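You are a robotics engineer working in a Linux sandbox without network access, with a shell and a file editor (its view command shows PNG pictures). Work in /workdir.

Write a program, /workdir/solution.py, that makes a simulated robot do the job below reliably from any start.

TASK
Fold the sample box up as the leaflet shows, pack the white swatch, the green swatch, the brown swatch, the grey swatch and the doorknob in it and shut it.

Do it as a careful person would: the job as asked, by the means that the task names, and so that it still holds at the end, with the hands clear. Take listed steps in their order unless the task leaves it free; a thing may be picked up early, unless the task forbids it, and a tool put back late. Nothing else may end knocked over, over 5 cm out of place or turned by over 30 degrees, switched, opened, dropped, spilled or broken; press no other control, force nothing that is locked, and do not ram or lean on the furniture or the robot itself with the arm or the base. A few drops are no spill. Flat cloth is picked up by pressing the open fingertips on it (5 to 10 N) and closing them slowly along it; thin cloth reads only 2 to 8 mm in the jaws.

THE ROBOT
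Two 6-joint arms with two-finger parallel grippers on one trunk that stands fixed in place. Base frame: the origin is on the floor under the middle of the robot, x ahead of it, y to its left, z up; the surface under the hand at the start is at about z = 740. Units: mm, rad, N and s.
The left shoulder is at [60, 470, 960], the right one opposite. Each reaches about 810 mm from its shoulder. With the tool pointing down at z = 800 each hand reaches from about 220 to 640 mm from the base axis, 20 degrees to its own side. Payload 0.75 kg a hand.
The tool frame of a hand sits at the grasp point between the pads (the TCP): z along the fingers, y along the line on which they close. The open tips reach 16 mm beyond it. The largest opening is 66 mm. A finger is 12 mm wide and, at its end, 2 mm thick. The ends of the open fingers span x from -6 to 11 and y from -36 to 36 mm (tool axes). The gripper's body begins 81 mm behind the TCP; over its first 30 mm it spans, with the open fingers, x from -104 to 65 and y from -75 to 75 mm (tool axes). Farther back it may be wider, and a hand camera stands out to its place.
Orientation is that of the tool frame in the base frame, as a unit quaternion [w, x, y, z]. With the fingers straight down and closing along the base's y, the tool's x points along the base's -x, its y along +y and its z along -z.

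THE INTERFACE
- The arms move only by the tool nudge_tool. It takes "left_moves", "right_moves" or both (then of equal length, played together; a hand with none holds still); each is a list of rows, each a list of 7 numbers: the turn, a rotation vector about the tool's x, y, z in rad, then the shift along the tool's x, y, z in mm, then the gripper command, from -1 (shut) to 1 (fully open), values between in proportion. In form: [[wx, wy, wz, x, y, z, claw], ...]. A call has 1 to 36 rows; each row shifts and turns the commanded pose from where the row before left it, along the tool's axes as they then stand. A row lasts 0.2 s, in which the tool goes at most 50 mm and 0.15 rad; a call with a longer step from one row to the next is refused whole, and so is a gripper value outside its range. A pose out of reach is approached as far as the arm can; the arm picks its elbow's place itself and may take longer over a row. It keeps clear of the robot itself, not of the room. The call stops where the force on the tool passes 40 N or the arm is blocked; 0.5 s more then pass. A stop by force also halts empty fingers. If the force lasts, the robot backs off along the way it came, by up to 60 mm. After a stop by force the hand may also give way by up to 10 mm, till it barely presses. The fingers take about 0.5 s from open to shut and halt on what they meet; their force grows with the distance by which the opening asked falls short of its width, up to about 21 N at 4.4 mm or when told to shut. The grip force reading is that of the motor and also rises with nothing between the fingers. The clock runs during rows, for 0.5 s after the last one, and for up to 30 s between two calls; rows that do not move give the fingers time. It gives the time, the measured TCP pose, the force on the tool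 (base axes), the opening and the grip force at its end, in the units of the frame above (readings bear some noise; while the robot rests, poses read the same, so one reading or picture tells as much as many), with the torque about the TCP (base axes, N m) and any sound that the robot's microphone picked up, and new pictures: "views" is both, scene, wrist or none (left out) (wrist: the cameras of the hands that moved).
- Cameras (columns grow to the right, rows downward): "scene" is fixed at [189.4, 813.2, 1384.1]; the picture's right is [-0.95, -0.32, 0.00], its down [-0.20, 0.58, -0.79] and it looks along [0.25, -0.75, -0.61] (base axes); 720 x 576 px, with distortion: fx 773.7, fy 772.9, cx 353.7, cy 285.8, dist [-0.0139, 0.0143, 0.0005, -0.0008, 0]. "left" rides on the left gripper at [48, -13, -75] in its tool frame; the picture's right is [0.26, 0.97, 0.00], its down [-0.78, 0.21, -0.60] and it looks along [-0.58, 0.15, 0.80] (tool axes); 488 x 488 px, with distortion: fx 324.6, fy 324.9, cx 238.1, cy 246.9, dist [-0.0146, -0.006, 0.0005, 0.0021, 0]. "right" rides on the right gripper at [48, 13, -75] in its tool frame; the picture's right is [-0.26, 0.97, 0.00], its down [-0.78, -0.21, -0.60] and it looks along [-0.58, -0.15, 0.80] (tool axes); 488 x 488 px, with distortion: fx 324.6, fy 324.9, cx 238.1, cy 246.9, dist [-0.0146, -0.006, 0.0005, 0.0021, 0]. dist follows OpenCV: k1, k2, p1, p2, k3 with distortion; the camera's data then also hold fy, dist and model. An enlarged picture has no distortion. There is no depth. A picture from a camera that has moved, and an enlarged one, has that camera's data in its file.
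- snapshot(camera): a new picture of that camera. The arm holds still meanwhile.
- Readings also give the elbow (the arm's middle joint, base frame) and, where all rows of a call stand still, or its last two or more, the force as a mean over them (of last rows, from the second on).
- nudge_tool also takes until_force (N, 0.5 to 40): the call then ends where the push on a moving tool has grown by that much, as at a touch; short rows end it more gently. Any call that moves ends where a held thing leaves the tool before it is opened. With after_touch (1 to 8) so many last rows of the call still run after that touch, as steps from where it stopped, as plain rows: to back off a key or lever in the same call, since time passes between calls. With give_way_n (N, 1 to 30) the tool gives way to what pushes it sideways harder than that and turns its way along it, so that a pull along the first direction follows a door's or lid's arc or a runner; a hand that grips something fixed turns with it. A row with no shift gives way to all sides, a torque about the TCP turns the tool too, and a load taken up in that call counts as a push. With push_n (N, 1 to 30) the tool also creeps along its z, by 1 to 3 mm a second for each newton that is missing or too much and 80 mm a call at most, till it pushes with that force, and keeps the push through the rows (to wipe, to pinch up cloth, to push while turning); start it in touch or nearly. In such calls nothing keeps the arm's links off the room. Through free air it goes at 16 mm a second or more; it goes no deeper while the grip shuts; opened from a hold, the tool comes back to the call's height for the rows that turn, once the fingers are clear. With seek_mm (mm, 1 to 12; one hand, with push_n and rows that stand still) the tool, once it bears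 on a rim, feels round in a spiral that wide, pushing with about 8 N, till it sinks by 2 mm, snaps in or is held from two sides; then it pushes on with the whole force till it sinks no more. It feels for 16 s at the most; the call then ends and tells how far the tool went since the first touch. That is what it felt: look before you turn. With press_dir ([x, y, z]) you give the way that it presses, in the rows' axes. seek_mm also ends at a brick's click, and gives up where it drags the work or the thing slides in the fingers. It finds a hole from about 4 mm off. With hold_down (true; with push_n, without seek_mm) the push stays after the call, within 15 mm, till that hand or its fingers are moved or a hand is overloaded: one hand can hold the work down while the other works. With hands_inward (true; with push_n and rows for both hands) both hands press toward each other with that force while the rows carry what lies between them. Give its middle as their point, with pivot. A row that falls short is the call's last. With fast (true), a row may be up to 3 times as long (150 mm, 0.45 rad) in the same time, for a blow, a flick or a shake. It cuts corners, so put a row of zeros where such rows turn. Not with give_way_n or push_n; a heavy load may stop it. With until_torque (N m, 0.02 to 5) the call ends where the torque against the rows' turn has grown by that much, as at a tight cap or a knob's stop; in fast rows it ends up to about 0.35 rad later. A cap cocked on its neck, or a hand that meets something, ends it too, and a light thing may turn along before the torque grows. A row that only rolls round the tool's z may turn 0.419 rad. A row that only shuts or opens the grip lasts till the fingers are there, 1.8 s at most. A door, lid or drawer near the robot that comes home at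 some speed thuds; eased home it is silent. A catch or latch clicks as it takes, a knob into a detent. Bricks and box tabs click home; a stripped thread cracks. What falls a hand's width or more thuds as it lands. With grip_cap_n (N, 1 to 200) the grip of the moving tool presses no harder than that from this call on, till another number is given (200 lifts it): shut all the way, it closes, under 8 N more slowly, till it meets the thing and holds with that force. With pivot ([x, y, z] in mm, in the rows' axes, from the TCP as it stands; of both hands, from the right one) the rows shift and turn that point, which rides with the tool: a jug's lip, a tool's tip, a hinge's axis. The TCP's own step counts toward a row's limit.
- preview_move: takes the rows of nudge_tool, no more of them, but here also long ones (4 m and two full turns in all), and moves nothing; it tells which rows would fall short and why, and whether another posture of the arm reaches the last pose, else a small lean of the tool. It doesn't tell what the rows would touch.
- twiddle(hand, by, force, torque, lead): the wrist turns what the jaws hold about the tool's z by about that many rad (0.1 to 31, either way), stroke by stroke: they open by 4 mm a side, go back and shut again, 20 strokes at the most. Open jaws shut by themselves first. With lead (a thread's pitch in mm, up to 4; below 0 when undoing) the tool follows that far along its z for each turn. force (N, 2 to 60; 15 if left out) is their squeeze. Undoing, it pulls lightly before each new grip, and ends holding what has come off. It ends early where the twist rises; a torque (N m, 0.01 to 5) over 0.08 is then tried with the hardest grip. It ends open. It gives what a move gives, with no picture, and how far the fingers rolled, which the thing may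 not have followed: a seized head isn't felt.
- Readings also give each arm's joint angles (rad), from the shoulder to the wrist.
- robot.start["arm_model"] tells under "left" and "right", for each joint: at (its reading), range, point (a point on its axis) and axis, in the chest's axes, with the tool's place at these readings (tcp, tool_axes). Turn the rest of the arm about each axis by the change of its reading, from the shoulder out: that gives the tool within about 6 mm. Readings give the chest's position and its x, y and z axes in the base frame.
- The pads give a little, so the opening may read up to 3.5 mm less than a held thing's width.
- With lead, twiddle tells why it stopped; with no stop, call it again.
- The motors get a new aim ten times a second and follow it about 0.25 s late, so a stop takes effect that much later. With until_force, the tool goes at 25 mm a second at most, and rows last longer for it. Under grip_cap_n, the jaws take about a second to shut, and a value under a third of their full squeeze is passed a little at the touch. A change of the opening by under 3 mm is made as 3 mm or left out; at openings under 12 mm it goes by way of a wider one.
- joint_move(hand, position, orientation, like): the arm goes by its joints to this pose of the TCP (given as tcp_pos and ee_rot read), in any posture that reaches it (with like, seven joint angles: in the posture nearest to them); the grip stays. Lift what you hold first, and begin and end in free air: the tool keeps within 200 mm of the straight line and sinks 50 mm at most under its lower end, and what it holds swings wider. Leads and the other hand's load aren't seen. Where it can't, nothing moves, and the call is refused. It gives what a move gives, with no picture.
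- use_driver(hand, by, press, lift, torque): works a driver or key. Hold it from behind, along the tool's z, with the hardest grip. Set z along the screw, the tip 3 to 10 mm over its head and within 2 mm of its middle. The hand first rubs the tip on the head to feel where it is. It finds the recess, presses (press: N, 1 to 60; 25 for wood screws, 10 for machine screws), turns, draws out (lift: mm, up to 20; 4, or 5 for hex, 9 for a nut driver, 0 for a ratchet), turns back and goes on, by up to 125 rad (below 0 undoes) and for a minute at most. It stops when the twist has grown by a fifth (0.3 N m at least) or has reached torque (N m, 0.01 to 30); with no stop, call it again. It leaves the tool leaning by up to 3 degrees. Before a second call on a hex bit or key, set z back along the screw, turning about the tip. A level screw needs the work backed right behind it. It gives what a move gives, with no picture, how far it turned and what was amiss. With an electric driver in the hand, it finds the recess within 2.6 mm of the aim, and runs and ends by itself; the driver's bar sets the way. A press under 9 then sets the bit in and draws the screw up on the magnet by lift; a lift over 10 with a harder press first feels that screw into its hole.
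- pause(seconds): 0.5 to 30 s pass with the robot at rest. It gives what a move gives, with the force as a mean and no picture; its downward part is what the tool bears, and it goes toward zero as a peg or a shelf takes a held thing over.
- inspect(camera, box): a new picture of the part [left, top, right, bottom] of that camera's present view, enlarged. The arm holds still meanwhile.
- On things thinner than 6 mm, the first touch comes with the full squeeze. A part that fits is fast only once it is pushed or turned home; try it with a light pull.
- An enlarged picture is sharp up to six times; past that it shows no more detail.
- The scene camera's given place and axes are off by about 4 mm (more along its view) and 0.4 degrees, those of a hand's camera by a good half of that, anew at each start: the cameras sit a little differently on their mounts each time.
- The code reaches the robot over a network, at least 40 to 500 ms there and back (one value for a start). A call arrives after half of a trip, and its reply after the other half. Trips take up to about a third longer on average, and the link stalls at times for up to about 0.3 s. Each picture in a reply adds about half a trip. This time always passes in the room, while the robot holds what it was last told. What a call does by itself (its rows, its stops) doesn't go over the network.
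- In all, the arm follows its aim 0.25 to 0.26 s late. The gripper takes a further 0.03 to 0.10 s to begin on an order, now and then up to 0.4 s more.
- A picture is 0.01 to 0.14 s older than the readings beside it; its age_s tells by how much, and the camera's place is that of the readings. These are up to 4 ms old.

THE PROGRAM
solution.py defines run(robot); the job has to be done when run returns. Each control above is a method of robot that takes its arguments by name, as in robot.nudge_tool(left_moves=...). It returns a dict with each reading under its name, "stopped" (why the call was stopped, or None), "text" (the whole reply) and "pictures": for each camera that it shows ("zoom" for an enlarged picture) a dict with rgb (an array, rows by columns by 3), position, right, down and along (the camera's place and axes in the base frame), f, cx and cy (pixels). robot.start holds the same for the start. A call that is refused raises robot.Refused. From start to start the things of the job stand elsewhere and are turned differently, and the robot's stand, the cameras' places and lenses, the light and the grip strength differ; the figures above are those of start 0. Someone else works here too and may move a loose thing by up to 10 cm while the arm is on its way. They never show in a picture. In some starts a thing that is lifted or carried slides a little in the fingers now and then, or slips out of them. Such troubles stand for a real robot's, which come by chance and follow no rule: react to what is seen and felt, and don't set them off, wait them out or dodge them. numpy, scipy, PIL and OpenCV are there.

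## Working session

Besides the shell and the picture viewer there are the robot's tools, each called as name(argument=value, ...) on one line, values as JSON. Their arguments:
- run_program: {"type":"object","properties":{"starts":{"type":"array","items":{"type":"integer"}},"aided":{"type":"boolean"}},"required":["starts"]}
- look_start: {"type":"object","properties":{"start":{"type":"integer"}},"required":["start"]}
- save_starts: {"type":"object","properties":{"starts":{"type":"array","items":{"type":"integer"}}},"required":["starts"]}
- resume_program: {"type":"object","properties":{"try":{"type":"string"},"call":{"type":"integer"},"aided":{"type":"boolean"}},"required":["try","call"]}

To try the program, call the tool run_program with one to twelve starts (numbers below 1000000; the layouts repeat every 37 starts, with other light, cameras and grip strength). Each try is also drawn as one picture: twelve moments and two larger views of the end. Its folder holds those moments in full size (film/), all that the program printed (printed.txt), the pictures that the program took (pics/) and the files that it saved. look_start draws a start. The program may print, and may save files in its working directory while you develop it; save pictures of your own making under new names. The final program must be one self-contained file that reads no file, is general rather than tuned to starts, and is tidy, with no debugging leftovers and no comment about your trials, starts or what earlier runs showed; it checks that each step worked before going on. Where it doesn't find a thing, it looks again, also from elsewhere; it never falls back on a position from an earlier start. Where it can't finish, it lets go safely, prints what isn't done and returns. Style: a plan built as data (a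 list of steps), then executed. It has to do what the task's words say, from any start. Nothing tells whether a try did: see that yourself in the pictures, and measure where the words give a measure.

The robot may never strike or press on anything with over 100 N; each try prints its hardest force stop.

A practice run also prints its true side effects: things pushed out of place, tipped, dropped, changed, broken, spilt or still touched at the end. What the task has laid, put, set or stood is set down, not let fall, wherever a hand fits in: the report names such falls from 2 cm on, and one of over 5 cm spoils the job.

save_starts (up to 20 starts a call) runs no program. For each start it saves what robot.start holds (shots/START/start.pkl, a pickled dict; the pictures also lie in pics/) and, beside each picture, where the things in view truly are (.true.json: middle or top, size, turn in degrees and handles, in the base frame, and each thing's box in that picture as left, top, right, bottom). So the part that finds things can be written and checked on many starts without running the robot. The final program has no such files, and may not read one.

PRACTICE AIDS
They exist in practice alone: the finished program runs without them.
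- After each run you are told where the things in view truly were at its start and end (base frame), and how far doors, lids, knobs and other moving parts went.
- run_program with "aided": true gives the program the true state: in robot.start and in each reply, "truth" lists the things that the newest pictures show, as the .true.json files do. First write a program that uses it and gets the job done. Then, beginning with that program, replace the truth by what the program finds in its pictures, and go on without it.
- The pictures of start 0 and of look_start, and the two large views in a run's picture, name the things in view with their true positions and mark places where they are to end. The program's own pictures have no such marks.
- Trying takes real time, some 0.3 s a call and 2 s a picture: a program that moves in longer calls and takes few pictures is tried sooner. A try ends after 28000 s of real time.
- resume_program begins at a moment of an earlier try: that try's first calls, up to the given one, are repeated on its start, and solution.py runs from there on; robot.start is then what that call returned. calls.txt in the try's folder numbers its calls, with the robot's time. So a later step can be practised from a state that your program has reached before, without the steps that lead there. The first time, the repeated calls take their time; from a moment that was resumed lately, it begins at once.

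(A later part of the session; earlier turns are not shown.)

```bash
cd /workdir && cat dev2.py dev4.py dev5.py dry.py mont.py solution.py
```

```text
from dev import *
import dev
G=lambda w:float(np.clip(w/33-1,-1,1))
FLAP={'near side':(51,8.5),'far side':(51,8.5),'near wing':(42.5,11),'far wing':(42.5,11),'tuck':(42.7,11),'top':(53.5,6.5)}
def angle(s,n): return s.ang.get(n,0)+(s.ang.get('inner',0) if n=='top' else 0)
def stroke(r,d,th0,th1,a0,amax):
    end=lambda th:(rx(th*D)@[0,r,-1.5]+[0,d,-1.5])[1:]
    h=max(0,(rx(-a0*D)@[0,*end(th0)])[2]); out=[]
    for th in np.linspace(th0,th1,max(2,int((th1-th0)/6)+1)):
        E=end(th); al=np.clip(np.arctan2(E[1],E[0])/D-np.arcsin(min(1,h/np.hypot(*E)))/D,a0,amax)
        _,y,z=rx(-al*D)@[0,*E]; out.append((al,y-z*np.tan(5*D),th))
    return out
def fold(s,h,n,spots,amax=46,betas=(0,6,-6,12,-12),goal=72):
    r,d=FLAP[n]; arm=s.arm[h]; crease=lambda:s.crease(n)@pose(p=[0,3.4*(n=='top'),0])
    def path(k):
        P=[s.jaws(crease(),a,k[1],k[2],[k[0],-d,1.5],-w/2) for a,w in((-2.6,66),(10,66),(20,66),(33,66),(amax,50),(amax,0))]
        return [up(P[0],50)]+P
    _,m,A,k=s.best(h,[(i*.3+abs(beta)*.5,path((x,beta,sx)),(x,beta,sx)) for i,x in enumerate(spots) for beta in betas for sx in(1,-1)],s.claim[OTHER[h]])
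    x,beta,sx=k; P=path(k); s.travel(grip=1,views='wrist',**{h:P[0]}); s.sync(); P=path(k); H=crease()
    rad=(P[1][:3,3]-SHOULDER[h])*[1,1,0]; back=max(0,unit(rad)@H[:3,1])
    print('fold',n,m,k,'reach %.0f back %.1f'%(np.linalg.norm(rad),back))
    press=24+5*back; bias=3+5*back; s.land(h,P[1],22); th0=angle(s,n); a0=-2.6
    def seat():
        T=inv(H)@arm.true(); p=tf(T,[5.5*sx*np.sign(beta),sx*s.r[h+'_width']/2,15.5]); return p,np.arctan2(-sx*T[2,1],-sx*T[1,1])/D
    def at(H,al,w): return s.jaws(H,al,beta,sx,[x,-d,1],-w/2)
    for i in range(6):
        if i: s.leave(h,15); s.sync(); H=crease(); s.land(h,at(H,a0,66),22)
        p,al=seat(); H=H@pose(p=[p[0]-x,p[1]+d,p[2]-1]); dd=-tf(inv(crease())@H,[x,-d,0])[1]
        th1,cap,over,wait=(25+23*(n=='top'),7,8,1) if th0<5 else (th0+50,7,8,1) if th0<18 else (131,12,4,5)
        S=stroke(r,dd,th0,th1,a0,amax); fb=DOWN*(press-4*(th1>100))-H[:3,1]*bias
        s.move(hold=3,step=3,opt=dict(grip_cap_n=cap),**{h:[W(at(H,*S[0][:2]),G(S[0][1]-over),DOWN*22,rows=2)]}); w0=s.r[h+'_width']
        s.move(step=7,hold=2,**{h:[W(at(H,al,w),G(w-over),fb) for al,w,th in S[1:]]}); p,al=seat(); w1=s.r[h+'_width']; fz=np.array(s.r[h+'_ft_force'])@H[:3,:3]
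        s.take(s.robot.pause(seconds=wait)); a2=angle_now(s,n); g=s.r[h+'_finger_force']; H=H@pose(p=[0,p[1]+d,0])
        a0=np.interp(.55*(a2-13),[4,12],[-2.2,0])
        s.move(step=8,views='wrist',**{h:[W(at(H,al,min(66,w1+25)),G(w1+25),DOWN*10),W(at(H,a0,66),1,DOWN*10)]}); s.sync(); th0=angle(s,n)
        print('  %d d%.0f: shut w%.0f/%.0f up w%.0f/%.0f al%.0f tip%s f%s g%.0f th %.0f set %.0f'%(th1,dd,w0,S[0][1],w1,S[-1][1],al,p[1:],fz[1:].round(),g,a2,th0))
        if th0>goal: break
    s.leave(h,70); s.rep('done')
def angle_now(s,n):
    a=truth(s.r['truth'])[1]; return a.get(n,np.nan)+(a.get('inner',0) if n=='top' else 0)
def probe(s,h,n,spots,trials):
    r,d=FLAP[n]; arm=s.arm[h]; crease=lambda:s.crease(n)@pose(p=[0,3.4*(n=='top'),0])
    def path(k):
        P=[s.jaws(crease(),a,k[1],k[2],[k[0],-d,1.5],-w/2) for a,w in((-2.6,66),(20,66),(46,50),(46,0))]
        return [up(P[0],30)]+P
    _,m,A,k=s.best(h,[(i*.3,path((x,0,sx)),(x,0,sx)) for i,x in enumerate(spots) for sx in(1,-1)],None); x,beta,sx=k
    s.travel(grip=1,views='wrist',**{h:up(path(k)[0],30)})
    for cap,bias,press in trials:
        s.sync(); d=FLAP[n][1]; P=path(k); H=crease(); s.land(h,P[1],press); f=np.array([0,0,-press])
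        def seat():
            T=inv(H)@arm.true(); p=tf(T,[0,sx*s.r[h+'_width']/2,15.5]); return p,np.arctan2(-sx*T[2,1],-sx*T[1,1])/D
        def at(H,al,w): return s.jaws(H,al,beta,sx,[x,-d,1],-w/2)
        def say(t): p,al=seat(); print('  %s w%.1f g%.0f al%.1f tip%s f%s m%.2f th%.1f box%s'%(t,s.r[h+'_width'],s.r[h+'_finger_force'],al,p[1:],(np.array(s.r[h+'_ft_force'])@H[:3,:3]).round(),np.array(s.r[h+'_moment'])@H[:3,0],angle_now(s,n),truth(s.r['truth'])[0][:2]))
        print(cap,bias,press); say('land'); p,al=seat(); H=H@pose(p=[p[0]-x,0,p[2]-1]); d=-p[1]; fb=f-H[:3,1]*bias
        S=stroke(r,d,0,13,-2.6,46)
        s.move(hold=3,step=3,opt=dict(grip_cap_n=cap),**{h:[W(at(H,*S[0][:2]),G(S[0][1]-10),fb,rows=2)]}); say('shut')
        for al,w,th in S[1:]: s.move(step=6,**{h:W(at(H,al,w),G(w-10),fb)}); say('up')
        s.move(step=8,**{h:[W(at(H,S[-1][0],66),1,f)]}); s.leave(h,20)
def probe2(s,h,n,x,sx,trials):
    r,d=FLAP[n]; arm=s.arm[h]; crease=lambda:s.crease(n)@pose(p=[0,3.4*(n=='top'),0])
    first=lambda a:s.jaws(crease(),a,0,sx,[x,-FLAP[n][1],1.5],-33)
    if arm.goal()[2,3]<850: s.leave(h,120)
    s.travel(grip=1,views='wrist',**{h:up(first(-2.6),120)}); print(n,h,'sx',sx)
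    for cap,bias,press,a0,over in trials:
        s.sync(); b0=s.boxes[-1][:2]; H=crease(); s.land(h,first(a0),press); f=np.array([0,0,-press]); out=[]
        def seat():
            T=inv(H)@arm.true(); p=tf(T,[0,sx*s.r[h+'_width']/2,15.5]); return p,np.arctan2(-sx*T[2,1],-sx*T[1,1])/D
        def at(H,al,w): return s.jaws(H,al,0,sx,[x,-d,1],-w/2)
        def say(): p,al=seat(); out.append('w%.1f g%.0f al%.1f z%.1f th%.1f'%(s.r[h+'_width'],s.r[h+'_finger_force'],al,p[2],angle_now(s,n)))
        p,al=seat(); H=H@pose(p=[p[0]-x,0,p[2]-1]); d=-p[1]; fb=f-H[:3,1]*bias
        S=stroke(r,d,0,13,-2.6,46); g=G(S[0][1]-over)
        s.move(hold=3,step=3,opt=dict(grip_cap_n=cap),**{h:[W(at(H,a0,S[0][1]),g,fb,rows=2)]}); say()
        s.move(step=6,**{h:[W(at(H,al,w),g,fb) for al,w,th in S[1:]]}); say()
        s.move(step=8,**{h:[W(at(H,S[-1][0],66),1,f)]}); s.leave(h,20)
        print((cap,bias,press,a0,over),'d%.1f'%d,' | '.join(out),truth(s.r['truth'])[0][:2]-b0)

def ear2(s,h,n,holdspots,upto=130,wait=5):
    side=PANELS[n][0]; a=s.arm[h]
    def path(sx,ths):
        H=frames(s.B,{side:89})[side]@HINGE[n]; o=np.sign(H[2,0]); P=[]
        for th in ths:
            E=H@pose(rx(th*D)); P.append(tip(aim(DOWN,E[:3,1]*sx),tf(E,[o*(106.5+13),42,0])))
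        return P
    ths=np.linspace(0,upto,12)
    _,m,A,sx=s.best(h,[(0,[up(path(sx,[0])[0],60)]+path(sx,ths),sx) for sx in(1,-1)],s.claim[OTHER[h]],30); print('ear',n,m,sx)
    if s.claim[OTHER[h]] is None: s.hold(OTHER[h],holdspots,np.vstack([A,s.body(h)]),16)
    s.travel(grip=.3,views='wrist',**{h:up(path(sx,[0])[0],60)}); s.sync(); P=path(sx,ths)
    s.move(step=15,free=True,**{h:P[0]}); s.move(hold=2,opt=dict(grip_cap_n=200),**{h:W(None,-1,rows=3)}); s.rep(' pinched',h)
    s.move(step=10,**{h:P[1:]}); s.rep(' turned',h); s.take(s.robot.pause(seconds=wait))
    back=path(sx,np.linspace(upto,82,5))
    s.move(step=12,views='wrist',**{h:back[1:]+[W(None,-.3,rows=3),W(up(back[-1],65),step=25)]}); s.sync(); s.rep(' set')
def front_lift(s,h,phi=72):
    def path(sx):
        P=[]
        for t in np.linspace(0,1,8):
            a=dict(s.ang); a['front']=s.ang['front']+(phi-s.ang['front'])*t; a['top']-=10*t; a['inner']-=10*t
            E=frames(s.B,a)['inner']@HINGE['inner']; P.append(tip(aim(-E[:3,1],E[:3,0]*sx),tf(E,[0,22,0])))
        return P
    _,m,A,sx=s.best(h,[(0,[up(path(sx)[0],50)]+path(sx),sx) for sx in(1,-1)],s.claim[OTHER[h]],30); print('front lift',m,sx)
    s.hold(OTHER[h],[(0,-60),(0,-45),(0,-75)],np.vstack([A,s.body(h)]),22)
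    s.travel(grip=.3,views='wrist',**{h:up(path(sx)[0],50)}); s.sync(); P=path(sx)
    s.move(step=15,free=True,**{h:P[0]}); s.move(hold=2,opt=dict(grip_cap_n=200),**{h:W(None,-1,rows=3)}); s.rep(' pinched',h)
    s.move(step=10,**{h:P[1:]}); s.rep(' turned',h); s.take(s.robot.pause(seconds=5))
    s.move(step=12,views='wrist',**{h:[P[-2],P[-3],W(None,.3,rows=3),W(P[-3]@pose(p=[0,0,-45]),step=25),up(P[-3]@pose(p=[0,0,-45]),40)]}); s.sync(); s.rep(' set')
def fork(s,h,holdspots):
    def path(sx):
        H=s.crease('front'); p0=s.ang['front']+3; T0,V0=s.ang['top'],s.ang['top']+s.ang['inner']
        def touch(phi,V,s1,s2):
            t=T0+(90-T0)*(V-V0)/(180-V0)*(V>V0)
            return rx(phi*D)@([0,51.2,0]+rx(t*D)@[0,6.8,0]+rx(V*D)@[0,s1,-1.5]),rx(phi*D)@[0,s2,-1.5]
        def key(phi,V,s1,s2,al=None,w=None):
            L,Tr=touch(phi,V,s1,s2); d=Tr-L
            if al is None: al,w=np.arctan2(d[2],d[1])/D,np.linalg.norm(d)
            return W(s.jaws(H,al,0,sx,L,-w/2),G(w))
        s2=next(x for x in range(32,48) if x==47 or (lambda L,Tr:np.arctan2(*(Tr-L)[:0:-1]))(*touch(p0,125,27,x))>-56*D)
        L,Tr=touch(p0,125,27,s2); al=np.arctan2(*(Tr-L)[:0:-1])/D; w=np.linalg.norm(Tr-L); print('  s2 %d al %.0f w %.0f'%(s2,al,w))
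        return [[key(p0,V,27,0,al,w+12) for V in np.linspace(V0-30,125,6)]+[key(p0,125,27,s2)],
            [key(p0+(92-p0)*t,125,27+4*t,s2+(35-s2)*t) for t in np.linspace(0,1,7)[1:]],[key(92,140,34,28),key(92,155,37,20)],[key(91,176,40,13)]]
    _,m,A,sx=s.best(h,[(0,[w.T for p in path(sx) for w in p],sx) for sx in(1,-1)],s.claim[OTHER[h]],50); print('fork',m,sx)
    s.hold(OTHER[h],holdspots,np.vstack([A,s.body(h)]),22)
    s.travel(grip=path(sx)[0][0].grip,views='wrist',**{h:up(path(sx)[0][0].T,20)}); s.sync(); P=path(sx)
    for p in P: s.move(step=7,views='both',**{h:p}); s.rep(' fork',h)
    s.move(hold=3,views='both',opt=dict(grip_cap_n=200),**{h:W(None,-1,rows=3)}); s.rep(' squeezed',h); s.take(s.robot.pause(seconds=3)); s.rep(' held')
    s.move(views='both',**{h:[W(None,.2,rows=3),up(P[-1][-1].T,80)]}); s.sync(); s.rep(' set')
def roll(s,h,holdspots,zt=26):
    def path(sx):
        H=s.crease('front'); f=lambda y,z:H[:3,:3]@[0,y,z]
        def key(y,z,al,w,F=(0,0)): return W(s.jaws(H,al,0,sx,[0,y,z],w/2),G(w),f(*F))
        def arc(V,s1,z,F):
            t=np.interp(V,[90,180],[20,80]); L=rx(90*D)@([0,51.2,0]+rx(t*D)@[0,6.8,0]+rx(V*D)@[0,s1,-1.5]); d=np.array([0,1.5,z])-L
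            return key(1.5,z,min(0,np.arctan2(d[2],d[1])/D),np.linalg.norm(d),F)
        c=rx(s.ang['front']*D)@[0,55,-1.5]; y0=c[1]-(c[2]-14)+8
        return [[key(y0+45,59,-45,66),key(y0,14,-45,66)],[key(14,20,-45,66,(-4,1))],[key(1.5,zt,-42,66,(-7,0))],[arc(100,40,zt,(-5,-3))],[arc(120,40,zt,(-3,-5))],[arc(140,40,22,(0,-5))],[arc(160,40,18,(0,-4))],[arc(178,40,14,(0,-2))]]
    _,m,A,sx=s.best(h,[(0,[w.T for p in path(sx) for w in p],sx) for sx in(1,-1)],s.claim[OTHER[h]],50); print('roll',m,sx)
    s.hold(OTHER[h],holdspots,np.vstack([A,s.body(h)]),22)
    s.travel(grip=1,views='wrist',**{h:up(path(sx)[0][0].T,20)}); s.sync(); P=path(sx)
    for p in P: s.move(step=7,views='both',**{h:p}); s.rep(' roll %s'%tf(inv(s.B)@p[-1].T,[0,0,15.5]).round(),h)
    s.move(hold=3,views='both',opt=dict(grip_cap_n=200),**{h:W(None,-1,rows=3)}); s.rep(' squeezed',h); s.take(s.robot.pause(seconds=3)); s.rep(' held')
    s.move(views='both',**{h:[W(None,.2,rows=3),up(P[-1][-1].T,80)]}); s.sync(); s.rep(' set')
def bend(s,h,n,spots,targets,al=42,wait=5):
    r=FLAP[n][0]; d=r*.8; arm=s.arm[h]; crease=lambda:s.crease(n)
    def width(th): t=(180-th)*D; return (d*np.sin(t)+1.5)/np.sin(t+al*D)
    def path(k):
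        P=[s.jaws(crease(),a,k[1],k[2],[k[0],-d,1.5],-w/2) for a,w in((3,66),(20,66),(al,66),(al,10))]
        return [up(P[0],60)]+P
    _,m,A,k=s.best(h,[(i*.3+abs(beta)*.5,path((x,beta,sx)),(x,beta,sx)) for i,x in enumerate(spots) for beta in (0,6,-6) for sx in(1,-1)],s.claim[OTHER[h]])
    x,beta,sx=k; P=path(k); s.travel(grip=1,views='wrist',**{h:P[0]}); s.sync(); P=path(k); H=crease(); print('bend',n,m,k)
    s.land(h,P[1],20)
    def seat():
        T=inv(H)@arm.true(); p=tf(T,[5.5*sx*np.sign(beta),sx*s.r[h+'_width']/2,15.5]); return p,np.arctan2(-sx*T[2,1],-sx*T[1,1])/D
    def at(H,a,w): return s.jaws(H,a,beta,sx,[x,-d,1],-w/2)
    p,_=seat(); H=H@pose(p=[p[0]-x,p[1]+d,p[2]-1]); print(' landed',p)
    s.move(step=8,opt=dict(grip_cap_n=200),**{h:[W(at(H,a,66),1,DOWN*18) for a in np.linspace(10,al,4)]})
    for th in targets:
        s.move(step=4,hold=2,views='both',**{h:[W(at(H,al,width(t)),G(width(t)-2),DOWN*(16+(t-90)*.12)) for t in np.linspace(100,th,4)]}); p,a=seat()
        f=np.array(s.r[h+'_ft_force'])@H[:3,:3]; w=s.r[h+'_width']; g=s.r[h+'_finger_force']
        s.take(s.robot.pause(seconds=wait)); a2=angle_now(s,n)
        s.move(step=6,views='wrist',**{h:[W(at(H,al,66),1,DOWN*14),W(at(H,10,66),1,DOWN*14)]}); s.sync()
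        print('  to %d: w%.1f/%.1f g%.0f al%.0f tip%s f%s th %.0f set %.0f'%(th,w,width(th),g,a,p[1:],f[1:].round(),a2,s.ang[n]))
        if th!=targets[-1]: s.move(step=8,**{h:W(at(H,al,66),1,DOWN*16)})
    s.leave(h,80); s.rep('done')
from dev3 import *
def inner_pose(s,sx,x,F,T,V,d,al=None):
    E=frames(s.B,{'front':F,'top':T,'inner':V-T})['inner']@HINGE['inner']
    R=s.crease('front')[:3,:3]@rx((F+V-90 if al is None else al)*D)@np.diag([sx,-sx,-1.])
    return tip(R,tf(E,[x,d,0]))
def set_inner(s,h,x=0,press=28,amax=46):
    arm=s.arm[h]
    def path(sx):
        T,V=s.ang['top'],angle(s,'top'); P=[inner_pose(s,sx,x,0,T,V,14)]
        P+=[inner_pose(s,sx,x,0,T*(1-t),V+(85-V)*t,14-4*t) for t in np.linspace(0,1,5)[1:]]
        return [P[0]@pose(p=[0,0,-55])]+P+[inner_pose(s,sx,x,0,0,90+amax,1)]
    _,m,A,sx=s.best(h,[(0,path(sx),sx) for sx in(1,-1)],s.claim[OTHER[h]],20); print('inner',m,sx)
    s.travel(grip=-.2,views='wrist',**{h:path(sx)[0]}); s.sync(); P=path(sx); H=s.crease('front')
    s.move(step=15,free=True,**{h:P[1]}); s.move(hold=2,opt=dict(grip_cap_n=200),**{h:W(None,-1,rows=3)}); s.rep(' pinched',h)
    s.move(step=6,**{h:[W(T,-1,DOWN*(4+2*i)) for i,T in enumerate(P[2:-1])]}); s.rep(' flat',h)
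    s.move(step=4,**{h:W(inner_pose(s,sx,x,0,0,88,1),-.8,DOWN*12)}); s.rep(' down',h); s.press(h,DOWN*press); s.rep(' pressed',h)
    p=tf(inv(H)@arm.true(),[0,0,15.5]); o=pose(p=H[:3,:3]@[0,0,p[2]-1.5])
    for V in (110,125,90+amax):
        s.move(step=6,views='both',**{h:W(o@inner_pose(s,sx,x,0,0,V,1.5),-1,DOWN*press)}); s.rep(' roll %d'%V,h)
    s.take(s.robot.pause(seconds=5)); s.rep(' held',h)
    s.move(step=10,views='both',**{h:[W(o@inner_pose(s,sx,x,0,0,90,1.5),-1,DOWN*10),W(None,-.3,DOWN*3,rows=3)]}); s.rep(' back',h)
    s.leave(h,70,views='wrist'); s.sync(); s.rep(' set')
def down1(s,h='left'):
    for p in s.P[4:8]: s.move(step=7,**{h:p}); s.rep(' fork %s'%tf(inv(s.B)@p[-1].T,[0,0,15.5]).round(),h)
    s.sync(); H=s.crease('front')
    s.move(step=5,views='both',**{h:W(s.jaws(H,0,0,-1,[0,1.5,16],14),G(27),H[:3,:3]@[0,-2,-3])}); s.rep('upright',h)
    unbrace(s,OTHER[h]); s.sync(); s.hold(OTHER[h],[(0,20),(0,0),(-20,20),(0,-20)],s.body(h),32); s.sync()
def click(s,h='left'):
    a=s.arm[h]; H=s.crease('front')
    def go(n,y,z,w,g,F,al=0,wait=0,**k):
        s.move(step=4,hold=3,**k,**{h:W(s.jaws(H,al,0,-1,[0,y,z],w/2),g,H[:3,:3]@[0,*F])})
        if wait: s.take(s.robot.pause(seconds=wait))
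        s.rep('%s g%.0f'%(n,s.r[h+'_finger_force']),h)
    go('down',1.5,2,29,G(29),(-2,-6),views='both'); go('squeeze',1.5,2.5,22,-1,(0,0),wait=3)
    go('lift',1.5,3,20,-1,(0,10),wait=3); go('out',1.5,3,16,-1,(10,10),wait=3,views='both'); go('out',1.5,3,12,-1,(20,10),wait=3,views='both');go('out',1.5,3,10,-1,(22,16),wait=3,views='both'); go('dn',1.5,1,10,-1,(0,-8),views='both')
< truncated lines 197-200 >
...th'); s.rep('top25',h); s.take(s.robot.pause(seconds=3)); s.leave(h,80,views='both'); s.rep('left')
def raise_back(s,h='right',n='near wing',upto=90):
    def path(sx,rel):
        P=[]
        for b in np.linspace(0,upto,9):
            F=frames(s.B,{**s.ang,'back':b,n:90}); L=F['lid'][:3,:3]; z=-(L[:,2]*np.cos(rel*D)-L[:,1]*np.sin(rel*D))
            P.append(tip(aim(z,np.cross(L[:,0],z)*sx),tf(F[n],[np.sign(HINGE[n][0,1])*(102+22),-270,1.5])))
        return [P[0]@pose(p=[0,0,-50])]+P
    _,m,A,k=s.best(h,[(abs(rel-55)*.1,path(sx,rel),(sx,rel)) for sx in(1,-1) for rel in (45,55,60)],None,20); print('raise',m,k)
    s.hold(OTHER[h],[(0,20),(0,40),(30,40),(0,55)],np.vstack([A,s.body(h)]),15)
    s.travel(grip=-.3,views='wrist',**{h:path(*k)[0]}); s.sync(); P=path(*k)[1:]
    s.move(step=15,free=True,**{h:P[0]}); s.move(hold=2,opt=dict(grip_cap_n=200),**{h:W(None,-1,rows=3)}); s.rep(' pinched',h)
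    s.move(step=14,views='both',**{h:P[1:]}); s.rep(' turned',h); s.take(s.robot.pause(seconds=5))
    s.move(step=14,views='both',**{h:[P[-2],P[-3],P[-4],W(None,-.3,rows=3),W(P[-4]@pose(p=[0,0,-60]),step=25)]}); s.sync(); s.rep(' set')
    s.free(OTHER[h])
def lid_pose(s,B,L,a,lean,sx,off=0,u=0):
    F=frames(s.B,{'back':B,'lid':L})['lid']; z=s.B[:3,:3]@[0,np.sin(lean*D),-np.cos(lean*D)]
    return tip(aim(z,np.cross(s.B[:3,0],z)*sx),tf(F,[u,-142.6-a,-off]))
def shut1(s,h='right',a=110):
    keys=[(s.ang['back'],0,90,25),(s.ang['back'],0,90,3),(70,0,85,3),(90,0,80,3),(90,20,70,3),(90,40,55,3),(90,55,45,3),(90,68,40,3),(90,76,35,3),(90,83,30,3),(90,90,30,3)]
    path=lambda sx:[lid_pose(s,B,L,a,lean,sx,off) for B,L,lean,off in keys]
    _,m,A,sx=s.best(h,[(0,path(sx),sx) for sx in(1,-1)],None,0); print('shut',m,sx); P=path(sx)
    g=OTHER[h]; H=s.crease('front'); Ts=[s.B@tip(aim([0,-.7,-.7],[0,-sx,sx]),[0,92,57]) for sx in(1,-1)]
    _,m,_,T=s.best(g,[(0,[up(T,40),T],T) for T in Ts],A,0); print('holder',m)
    s.travel(grip=-1,**{g:up(T,50)}); s.land(g,T,15); s.rep('held',g)
    s.travel(grip=-1,**{h:pose(P[0][:3,:3],P[0][:3,3]-s.B[:3,1]*70+[0,0,120])}); s.move(**{h:[pose(P[0][:3,:3],P[0][:3,3]-s.B[:3,1]*70),P[0]]},free=True)
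    for T,k in list(zip(P,keys))[1:]:
        if k[1]==68: s.leave(g,20); s.move(views='wrist',**{g:s.arm[g].goal()@pose(p=[0,0,-70])})
        s.move(step=12,views='both',**{h:T}); s.rep(str(k),h)
    s.press(h,DOWN*12); s.rep('pressed',h); s.take(s.robot.pause(seconds=5)); s.leave(h,80,views='both'); s.rep('left'); s.take(s.robot.pause(seconds=5)); s.rep('later')
from dev4 import *
def ear3(s,h,n,holdspots,upto=155,wait=5,depth=18):
    side=PANELS[n][0]
    def path(k,ths):
        sx,lean=k; H=frames(s.B,{side:89})[side]@HINGE[n]; o=np.sign(H[2,0]); P=[]
        for th in ths:
            E=H@pose(rx(th*D)); p=tf(E,[o*(155.5-depth),42,0]); z=DOWN+unit((p-SHOULDER[h])*[1,1,0])*np.tan(lean*D); z=z-E[:3,2]*(z@E[:3,2])
            P.append(tip(aim(z,E[:3,1]*sx),p))
        return P
    ths=np.linspace(s.ang[n],upto,10)
    _,m,A,k=s.best(h,[(l*.1,[path((sx,l),ths)[0]@pose(p=[0,0,-60])]+path((sx,l),ths),(sx,l)) for sx in(1,-1) for l in(0,12,24)],s.claim[OTHER[h]],30); print('ear',n,m,k)
    if s.claim[OTHER[h]] is None: s.hold(OTHER[h],holdspots,np.vstack([A,s.body(h)]),16)
    s.travel(grip=.3,views='wrist',**{h:up(path(k,ths)[0],60)}); s.sync(); P=path(k,ths)
    s.move(step=15,free=True,**{h:P[0]}); s.move(hold=2,opt=dict(grip_cap_n=200),**{h:W(None,-1,rows=3)}); s.rep(' pinched',h)
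    s.move(step=10,**{h:P[1:]}); s.rep(' turned',h); s.take(s.robot.pause(seconds=wait))
    back=path(k,np.linspace(upto,92,5))
    s.move(step=12,views='wrist',**{h:back[1:]+[W(None,-.3,rows=3),W(up(back[-1],55),step=25)]}); s.sync(); s.rep(' set')
def raise2(s,h='right',n='near wing',upto=90):
    def path(sx,rel):
        P=[]
        for b in np.linspace(0,upto,9):
            F=frames(s.B,{**s.ang,'back':b,n:90}); L=F['lid'][:3,:3]; z=-(L[:,2]*np.cos(rel*D)-L[:,1]*np.sin(rel*D))
            P.append(tip(aim(z,np.cross(L[:,0],z)*sx),tf(F[n],[np.sign(HINGE[n][0,1])*(102+22),-235,1.5])))
        return [P[0]@pose(p=[0,0,-50])]+P
    _,m,A,k=s.best(h,[(abs(rel-45)*.1,path(sx,rel),(sx,rel)) for sx in(1,-1) for rel in (35,40,45,50,55)],None,20); print('raise',m,k)
    if s.claim[OTHER[h]] is None: s.hold(OTHER[h],[(0,20),(0,40),(30,40),(0,55)],np.vstack([A,s.body(h)]),15)
    s.travel(grip=-.3,views='wrist',**{h:path(*k)[0]}); s.sync(); P=path(*k)[1:]
    s.move(step=15,free=True,**{h:P[0]}); s.move(hold=2,opt=dict(grip_cap_n=200),**{h:W(None,-1,rows=3)}); s.rep(' pinched',h)
    for Q in (P[1:2],P[2:3],P[3:5],P[5:7],P[7:]): s.move(step=14,views='scene',**{h:Q}); s.rep(' turned',h)
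    s.take(s.robot.pause(seconds=5))
    s.move(step=14,views='both',**{h:[P[-2],P[-3],P[-4],W(None,-.3,rows=3),W(P[-4]@pose(p=[0,0,-60]),step=25)]}); s.sync(); s.rep(' set')
    s.free(OTHER[h]); s.rep('free')
def raise3(s,h='right',n='near wing',upto=62):
    def path(sx,rel):
        P=[]
        for b in np.linspace(0,upto,7):
            F=frames(s.B,{**s.ang,'back':b,n:90}); L=F['lid'][:3,:3]; r=(rel+b*.2)*D; z=-(L[:,2]*np.cos(r)-L[:,1]*np.sin(r))
            P.append(tip(aim(z,np.cross(L[:,0],z)*sx),tf(F[n],[np.sign(HINGE[n][0,1])*(102+24),-235,1.5])))
        return [P[0]@pose(p=[0,0,-50])]+P
    _,m,A,k=s.best(h,[(abs(rel-45)*.1,path(sx,rel),(sx,rel)) for sx in(1,-1) for rel in (35,40,45,50,55)],None,20); print('raise',m,k)
    s.travel(grip=-.3,views='wrist',**{h:path(*k)[0]}); s.sync(); P=path(*k)[1:]
    s.move(step=15,free=True,**{h:P[0]}); s.move(hold=2,opt=dict(grip_cap_n=200),**{h:W(None,-1,rows=3)}); s.rep(' pinched',h)
    s.move(step=14,views='both',**{h:P[1:]}); s.rep(' turned',h)
    s.take(s.robot.pause(seconds=5))
    s.move(step=14,views='both',**{h:[P[-2],P[-3],P[-4],W(None,-.3,rows=3),W(P[-4]@pose(p=[0,0,-70]),step=25)]}); s.sync(); s.rep(' set')
def shut2(s,h='right',a=100):
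    keys=[(s.ang['back'],0,85,25),(s.ang['back'],0,85,3),(50,0,80,3),(70,0,75,3),(90,0,70,3),(90,15,65,3),(90,30,60,3),(90,42,50,3),(90,55,45,3),(90,68,40,3),(90,76,35,3),(90,83,30,3),(90,90,30,3)]
    path=lambda sx:[lid_pose(s,B,L,a+(30 if B<60 else 0),lean,sx,off) for B,L,lean,off in keys]
    _,m,A,sx=s.best(h,[(0,path(sx),sx) for sx in(1,-1)],None,0); print('shut',m,sx); P=path(sx); g=OTHER[h]
    s.travel(grip=-1,**{h:pose(P[0][:3,:3],P[0][:3,3]-s.B[:3,1]*80+[0,0,120])}); s.move(**{h:[pose(P[0][:3,:3],P[0][:3,3]-s.B[:3,1]*80),P[0]]},free=True)
    for T,k in list(zip(P,keys))[1:]:
        if k[1]==15: s.take(s.robot.pause(seconds=5)); s.leave(g,75); s.travel(**{g:[s.B@tip(aim([0,-.7,-.7],[0,-sx,sx]),[0,190,110]) for sx in(1,-1)][0]}); s.rep('holder gone')
        s.move(step=12,views='both',**{h:T}); s.rep(str(k),h)
    s.press(h,DOWN*12); s.rep('pressed',h); s.take(s.robot.pause(seconds=5)); s.leave(h,80,views='both'); s.rep('left'); s.take(s.robot.pause(seconds=5)); s.rep('later')
def hold_front(s,g='left'):
    Ts=[s.B@tip(aim([0,-.7,-.7],[0,-sx,sx]),[0,88,57.5]) for sx in(1,-1)]
    _,m,A,T=s.best(g,[(0,[up(T,40),T],T) for T in Ts],None,0); print('holder',m); s.claim[g]=A
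    s.travel(grip=-1,**{g:up(T,50)}); s.land(g,T,18); s.rep('held',g)
def raise4(s,h='right',n='near wing',upto=92):
    s.free('left'); s.sync(); hold_front(s)
    def path(sx,rel):
        P=[]
        for b in np.linspace(0,upto,9):
            F=frames(s.B,{**s.ang,'back':b,n:90}); L=F['lid'][:3,:3]; r=(rel+b*.12)*D; z=-(L[:,2]*np.cos(r)-L[:,1]*np.sin(r))
            P.append(tip(aim(z,np.cross(L[:,0],z)*sx),tf(F[n],[np.sign(HINGE[n][0,1])*(102+24),-235,1.5])))
        return [P[0]@pose(p=[0,0,-50])]+P
    _,m,A,k=s.best(h,[(abs(rel-45)*.1,path(sx,rel),(sx,rel)) for sx in(1,-1) for rel in (35,40,45)],s.claim['left'],20); print('raise',m,k)
    s.travel(grip=-.3,views='wrist',**{h:path(*k)[0]}); s.sync(); P=path(*k)[1:]
    s.move(step=15,free=True,**{h:P[0]}); s.move(hold=2,opt=dict(grip_cap_n=200),**{h:W(None,-1,rows=3)}); s.rep(' pinched',h)
    s.move(step=14,views='both',**{h:P[1:]}); s.rep(' turned',h)
    s.take(s.robot.pause(seconds=5))
    s.move(step=14,views='both',**{h:[P[-2],P[-3],P[-4],P[-5],W(None,-.3,rows=3),W(P[-5]@pose(p=[0,0,-70]),step=25)]}); s.sync(); s.rep(' set')
def shut3(s,h='right',a=100):
    keys=[(s.ang['back'],0,75,25),(s.ang['back'],0,75,3),(55,0,75,3),(72,0,75,3),(90,0,70,3),(90,15,65,3),(90,30,60,3),(90,42,50,3),(90,55,45,3),(90,68,40,3),(90,76,35,3),(90,83,30,3),(90,90,30,3)]
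    path=lambda sx:[lid_pose(s,B,L,a+(40 if B<60 else 0),lean,sx,off) for B,L,lean,off in keys]
    _,m,A,sx=s.best(h,[(0,path(sx),sx) for sx in(1,-1)],None,0); print('shut',m,sx); P=path(sx); g=OTHER[h]; assert m[1]>10
    s.travel(grip=-1,**{h:pose(P[0][:3,:3],P[0][:3,3]-s.B[:3,1]*80+[0,0,120])}); s.move(**{h:[pose(P[0][:3,:3],P[0][:3,3]-s.B[:3,1]*80),P[0]]},free=True)
    for T,k in list(zip(P,keys))[1:]:
        if k[1]==55: s.leave(g,15); s.move(**{g:s.arm[g].goal()@pose(p=[0,0,-60])}); s.rep('holder gone')
        s.move(step=12,views='both',**{h:T}); s.rep(str(k),h)
    s.press(h,DOWN*12); s.rep('pressed',h); s.take(s.robot.pause(seconds=5)); s.leave(h,80,views='both'); s.rep('left'); s.take(s.robot.pause(seconds=5)); s.rep('later')
def shut4(s,h='right',a=100):
    keys=[(s.ang['back'],0,75,25),(s.ang['back'],0,75,3),(55,0,75,3),(72,0,75,3),(90,0,70,3),(90,15,65,3),(90,30,60,3),(90,42,50,3),(90,55,45,3),(90,68,40,3),(90,76,35,3)]
    path=lambda sx:[lid_pose(s,B,L,a+(40 if B<60 else 0),lean,sx,off) for B,L,lean,off in keys]
    _,m,A,sx=s.best(h,[(0,path(sx),sx) for sx in(1,-1)],None,0); print('shut',m,sx); P=path(sx); g=OTHER[h]; assert m[1]>10; s.sx=sx
    s.travel(grip=-1,**{h:pose(P[0][:3,:3],P[0][:3,3]-s.B[:3,1]*80+[0,0,120])}); s.move(**{h:[pose(P[0][:3,:3],P[0][:3,3]-s.B[:3,1]*80),P[0]]},free=True)
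    s.move(step=12,**{h:P[1:9]}); s.rep('55',h); s.leave(g,15); s.move(**{g:s.arm[g].goal()@pose(p=[0,0,-50])},views='wrist'); s.sync(); s.rep('holder gone')
    s.move(step=8,views='both',**{h:path(sx)[9:]}); s.rep('76',h); s.sync()
def tuck_in(s,h='right'):
    g=OTHER[h]; R=s.arm[g].goal()[:3,:3]; sx=np.sign(R[:,1]@s.B[:3,0]); s.press(h,DOWN*4); s.rep('press4',h)
    at=lambda v,z:s.B@tip(aim([0,-.85,-.5],[0,R[2,0]*-1,R[2,0]]),[0,v,z])
    s.move(free=True,step=10,**{g:at(105,66)})
    for v in (92,86,80,75): s.move(step=4,views='both',**{g:at(v,66)}); s.rep('push %d'%v,g)
    s.move(step=4,**{h:W(lid_pose(s,90,82,100,30,s.sx,3),None,DOWN*2)}); s.rep('82',h)
    s.move(step=10,views='both',**{g:at(125,85)}); s.rep('away',h)
    s.move(step=4,**{h:W(lid_pose(s,90,90,100,30,s.sx,3),None,DOWN*2)}); s.rep('90',h)
    s.press(h,DOWN*10); s.rep('pressed',h); s.take(s.robot.pause(seconds=1)); s.leave(h,80,views='both'); s.rep('left'); s.take(s.robot.pause(seconds=5)); s.rep('later')
def fork2(s,sx,x=0,zt=38):
    H=s.crease('front'); f=lambda y,z:H[:3,:3]@[0,y,z]
    def key(y,z,al,w,F=(0,0)): return W(s.jaws(H,al,0,sx,[x,y,z],w/2),G(w),f(*F))
    def arc(V,s1,s2,f):
        T=np.interp(V,[85,180],[3,65]); L=rx(90*D)@([0,51.2,0]+rx(T*D)@[0,6.8,0]+rx(V*D)@[0,s1,-1.5]); Tr=np.array([0,1.5,s2]); d=Tr-L
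        return key(*Tr[1:],min(0,np.arctan2(d[2],d[1])/D),np.linalg.norm(d),f)
    p=rx(s.ang['front']*D)@[0,40,-17]; p[2]=max(p[2],6)
    return [[key(p[1]+35,p[2]+45,-52,66),key(p[1]+35,p[2]+15,-52,66),key(*p[1:],-52,66)],[key(*(rx(62*D)@[0,zt,-1.5])[1:],-55,66,(-3,1)),key(*(rx(80*D)@[0,zt,-1.5])[1:],-58,66,(-6,0)),key(1,zt,-58,66,(-8,0))],
            [arc(75,28,zt,(-8,0))],[arc(95,30,zt-2,(-7,-4))],[arc(115,32,32,(-6,-7))],[arc(130,33,28,(-4,-9))],[arc(145,35,23,(-2,-9))],[arc(160,37,19,(0,-7))],[arc(178,40,14,(0,-4))]]
def roll5(s,h='left'):
    _,m,A,sx=s.best(h,[(0,[w.T for p in fork2(s,sx) for w in p],sx) for sx in(1,-1)],s.claim[OTHER[h]],50); print('fork',m,sx)
    s.travel(grip=1,views='wrist',**{h:up(fork2(s,sx)[0][0].T,20)}); s.sync(); s.P=fork2(s,sx)
    for p in s.P: s.move(step=7,views='both',opt=dict(grip_cap_n=200),**{h:p}); s.rep(' fork %s'%tf(inv(s.B)@p[-1].T,[0,0,15.5]).round(),h)
    s.move(hold=3,views='both',**{h:W(None,-1,rows=3)}); s.rep(' squeezed',h); s.take(s.robot.pause(seconds=3)); s.rep(' held')
    s.press(h,DOWN*15,views='both'); s.rep(' pulled',h); s.take(s.robot.pause(seconds=3)); s.rep(' held')
def roll6(s,h='left'):
    s.move(**{h:[W(up(s.arm[h].true(),25),None),W(None,1,rows=3)]},views='wrist'); s.sync(); s.rep('up',h); H=s.crease('front')
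    def arc(F,V,s1,s2,f):
        T=np.interp(V,[85,180],[3,65]); L=rx(F*D)@([0,51.2,0]+rx(T*D)@[0,6.8,0]+rx(V*D)@[0,s1,-1.5]); Tr=rx(F*D)@[0,s2,-1.5]; d=Tr-L
        return W(s.jaws(H,min(0,np.arctan2(d[2],d[1])/D),0,-1,Tr,np.linalg.norm(d)/2),G(np.linalg.norm(d)),H[:3,:3]@[0,*f])
    s.move(**{h:[W(s.jaws(H,-52,0,-1,[0,60,80],33),1),W(s.jaws(H,-52,0,-1,[0,60,30],33),1),W(s.jaws(H,-52,0,-1,[0,12,30],33),1)]},step=12); s.rep('in',h)
    for k in ((85,80,30,34,(-3,0)),(86,95,30,34,(-3,-2)),(87,105,32,32,(-3,-4)),(88,115,32,30,(-3,-5)),(90,125,33,28,(-3,-6))):
        s.move(step=6,views='wrist',opt=dict(grip_cap_n=200),**{h:arc(*k)}); s.rep(str(k[:2]),h)
"""dry run of a step on a pickled Job with a perfect fake robot (reach check)"""
from dev4 import *
def dry(pk,box=None,ang={}):
    g=pickle.load(open(pk,'rb'))
    if box is not None: g.boxes[-1]=np.array(box,float)
    g.ang.update(ang); g.r={'left_width':66,'right_width':66,'stopped':None}
    def move(step=30,views=None,hold=1,free=False,opt={},**paths):
        for h,p in paths.items():
            a=g.arm[h]
            for w in (p if isinstance(p,list) else [p]):
                T=w.T if isinstance(w,W) else w
                if T is not None:
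                    A=a.goal()
                    for t in np.linspace(0,1,6)[1:]: a.at=a.motor(lerp(A,T,t),a.at)
                    a.q=a.at.copy()
    g.move=move; g.sync=lambda:None; g.rep=lambda *a,**k:None; g.take=lambda r:None
    class R:
        def pause(s,**k): pass
    g.robot=R(); return g
import cv2,numpy as np,glob,sys
# usage: mont.py run cols width names...
run=sys.argv[1]
if run=='last': run=sorted(glob.glob('runs/*'))[-1]
elif not run.startswith('runs'): run=sorted(glob.glob(f'runs/{run}*'))[-1]
cols=int(sys.argv[2]); W=int(sys.argv[3]); fs=[]
for n in sys.argv[4:]: fs+=sorted(glob.glob(f'{run}/pics/{n}.png') or glob.glob(f'{run}/film/{n}.png') or glob.glob(f'{run}/{n}.png'))
ims=[]
for f in fs:
    m=cv2.imread(f); k=W/m.shape[1]; m=cv2.resize(m,None,fx=k,fy=k,interpolation=cv2.INTER_AREA if k<1 else cv2.INTER_CUBIC)
    m=(255*(m/255.)**.8).astype('u1'); cv2.putText(m,f.split('/')[-1][:-4],(3,14),0,.5,(0,255,255),1); ims.append(m)
H=max(m.shape[0] for m in ims); ims=[np.pad(m,((0,H-m.shape[0]),(0,W-m.shape[1]),(0,0))) for m in ims]
while len(ims)%cols: ims.append(ims[0]*0)
cv2.imwrite('/tmp/a.png',np.vstack([np.hstack(ims[i:i+cols]) for i in range(0,len(ims),cols)]))
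import sys; sys.path.insert(0,'/workdir')
from dev5 import *
def run(robot):
    play(robot,[0]*11+[roll6],'/workdir/runs/054_start0/st11.pkl')
```

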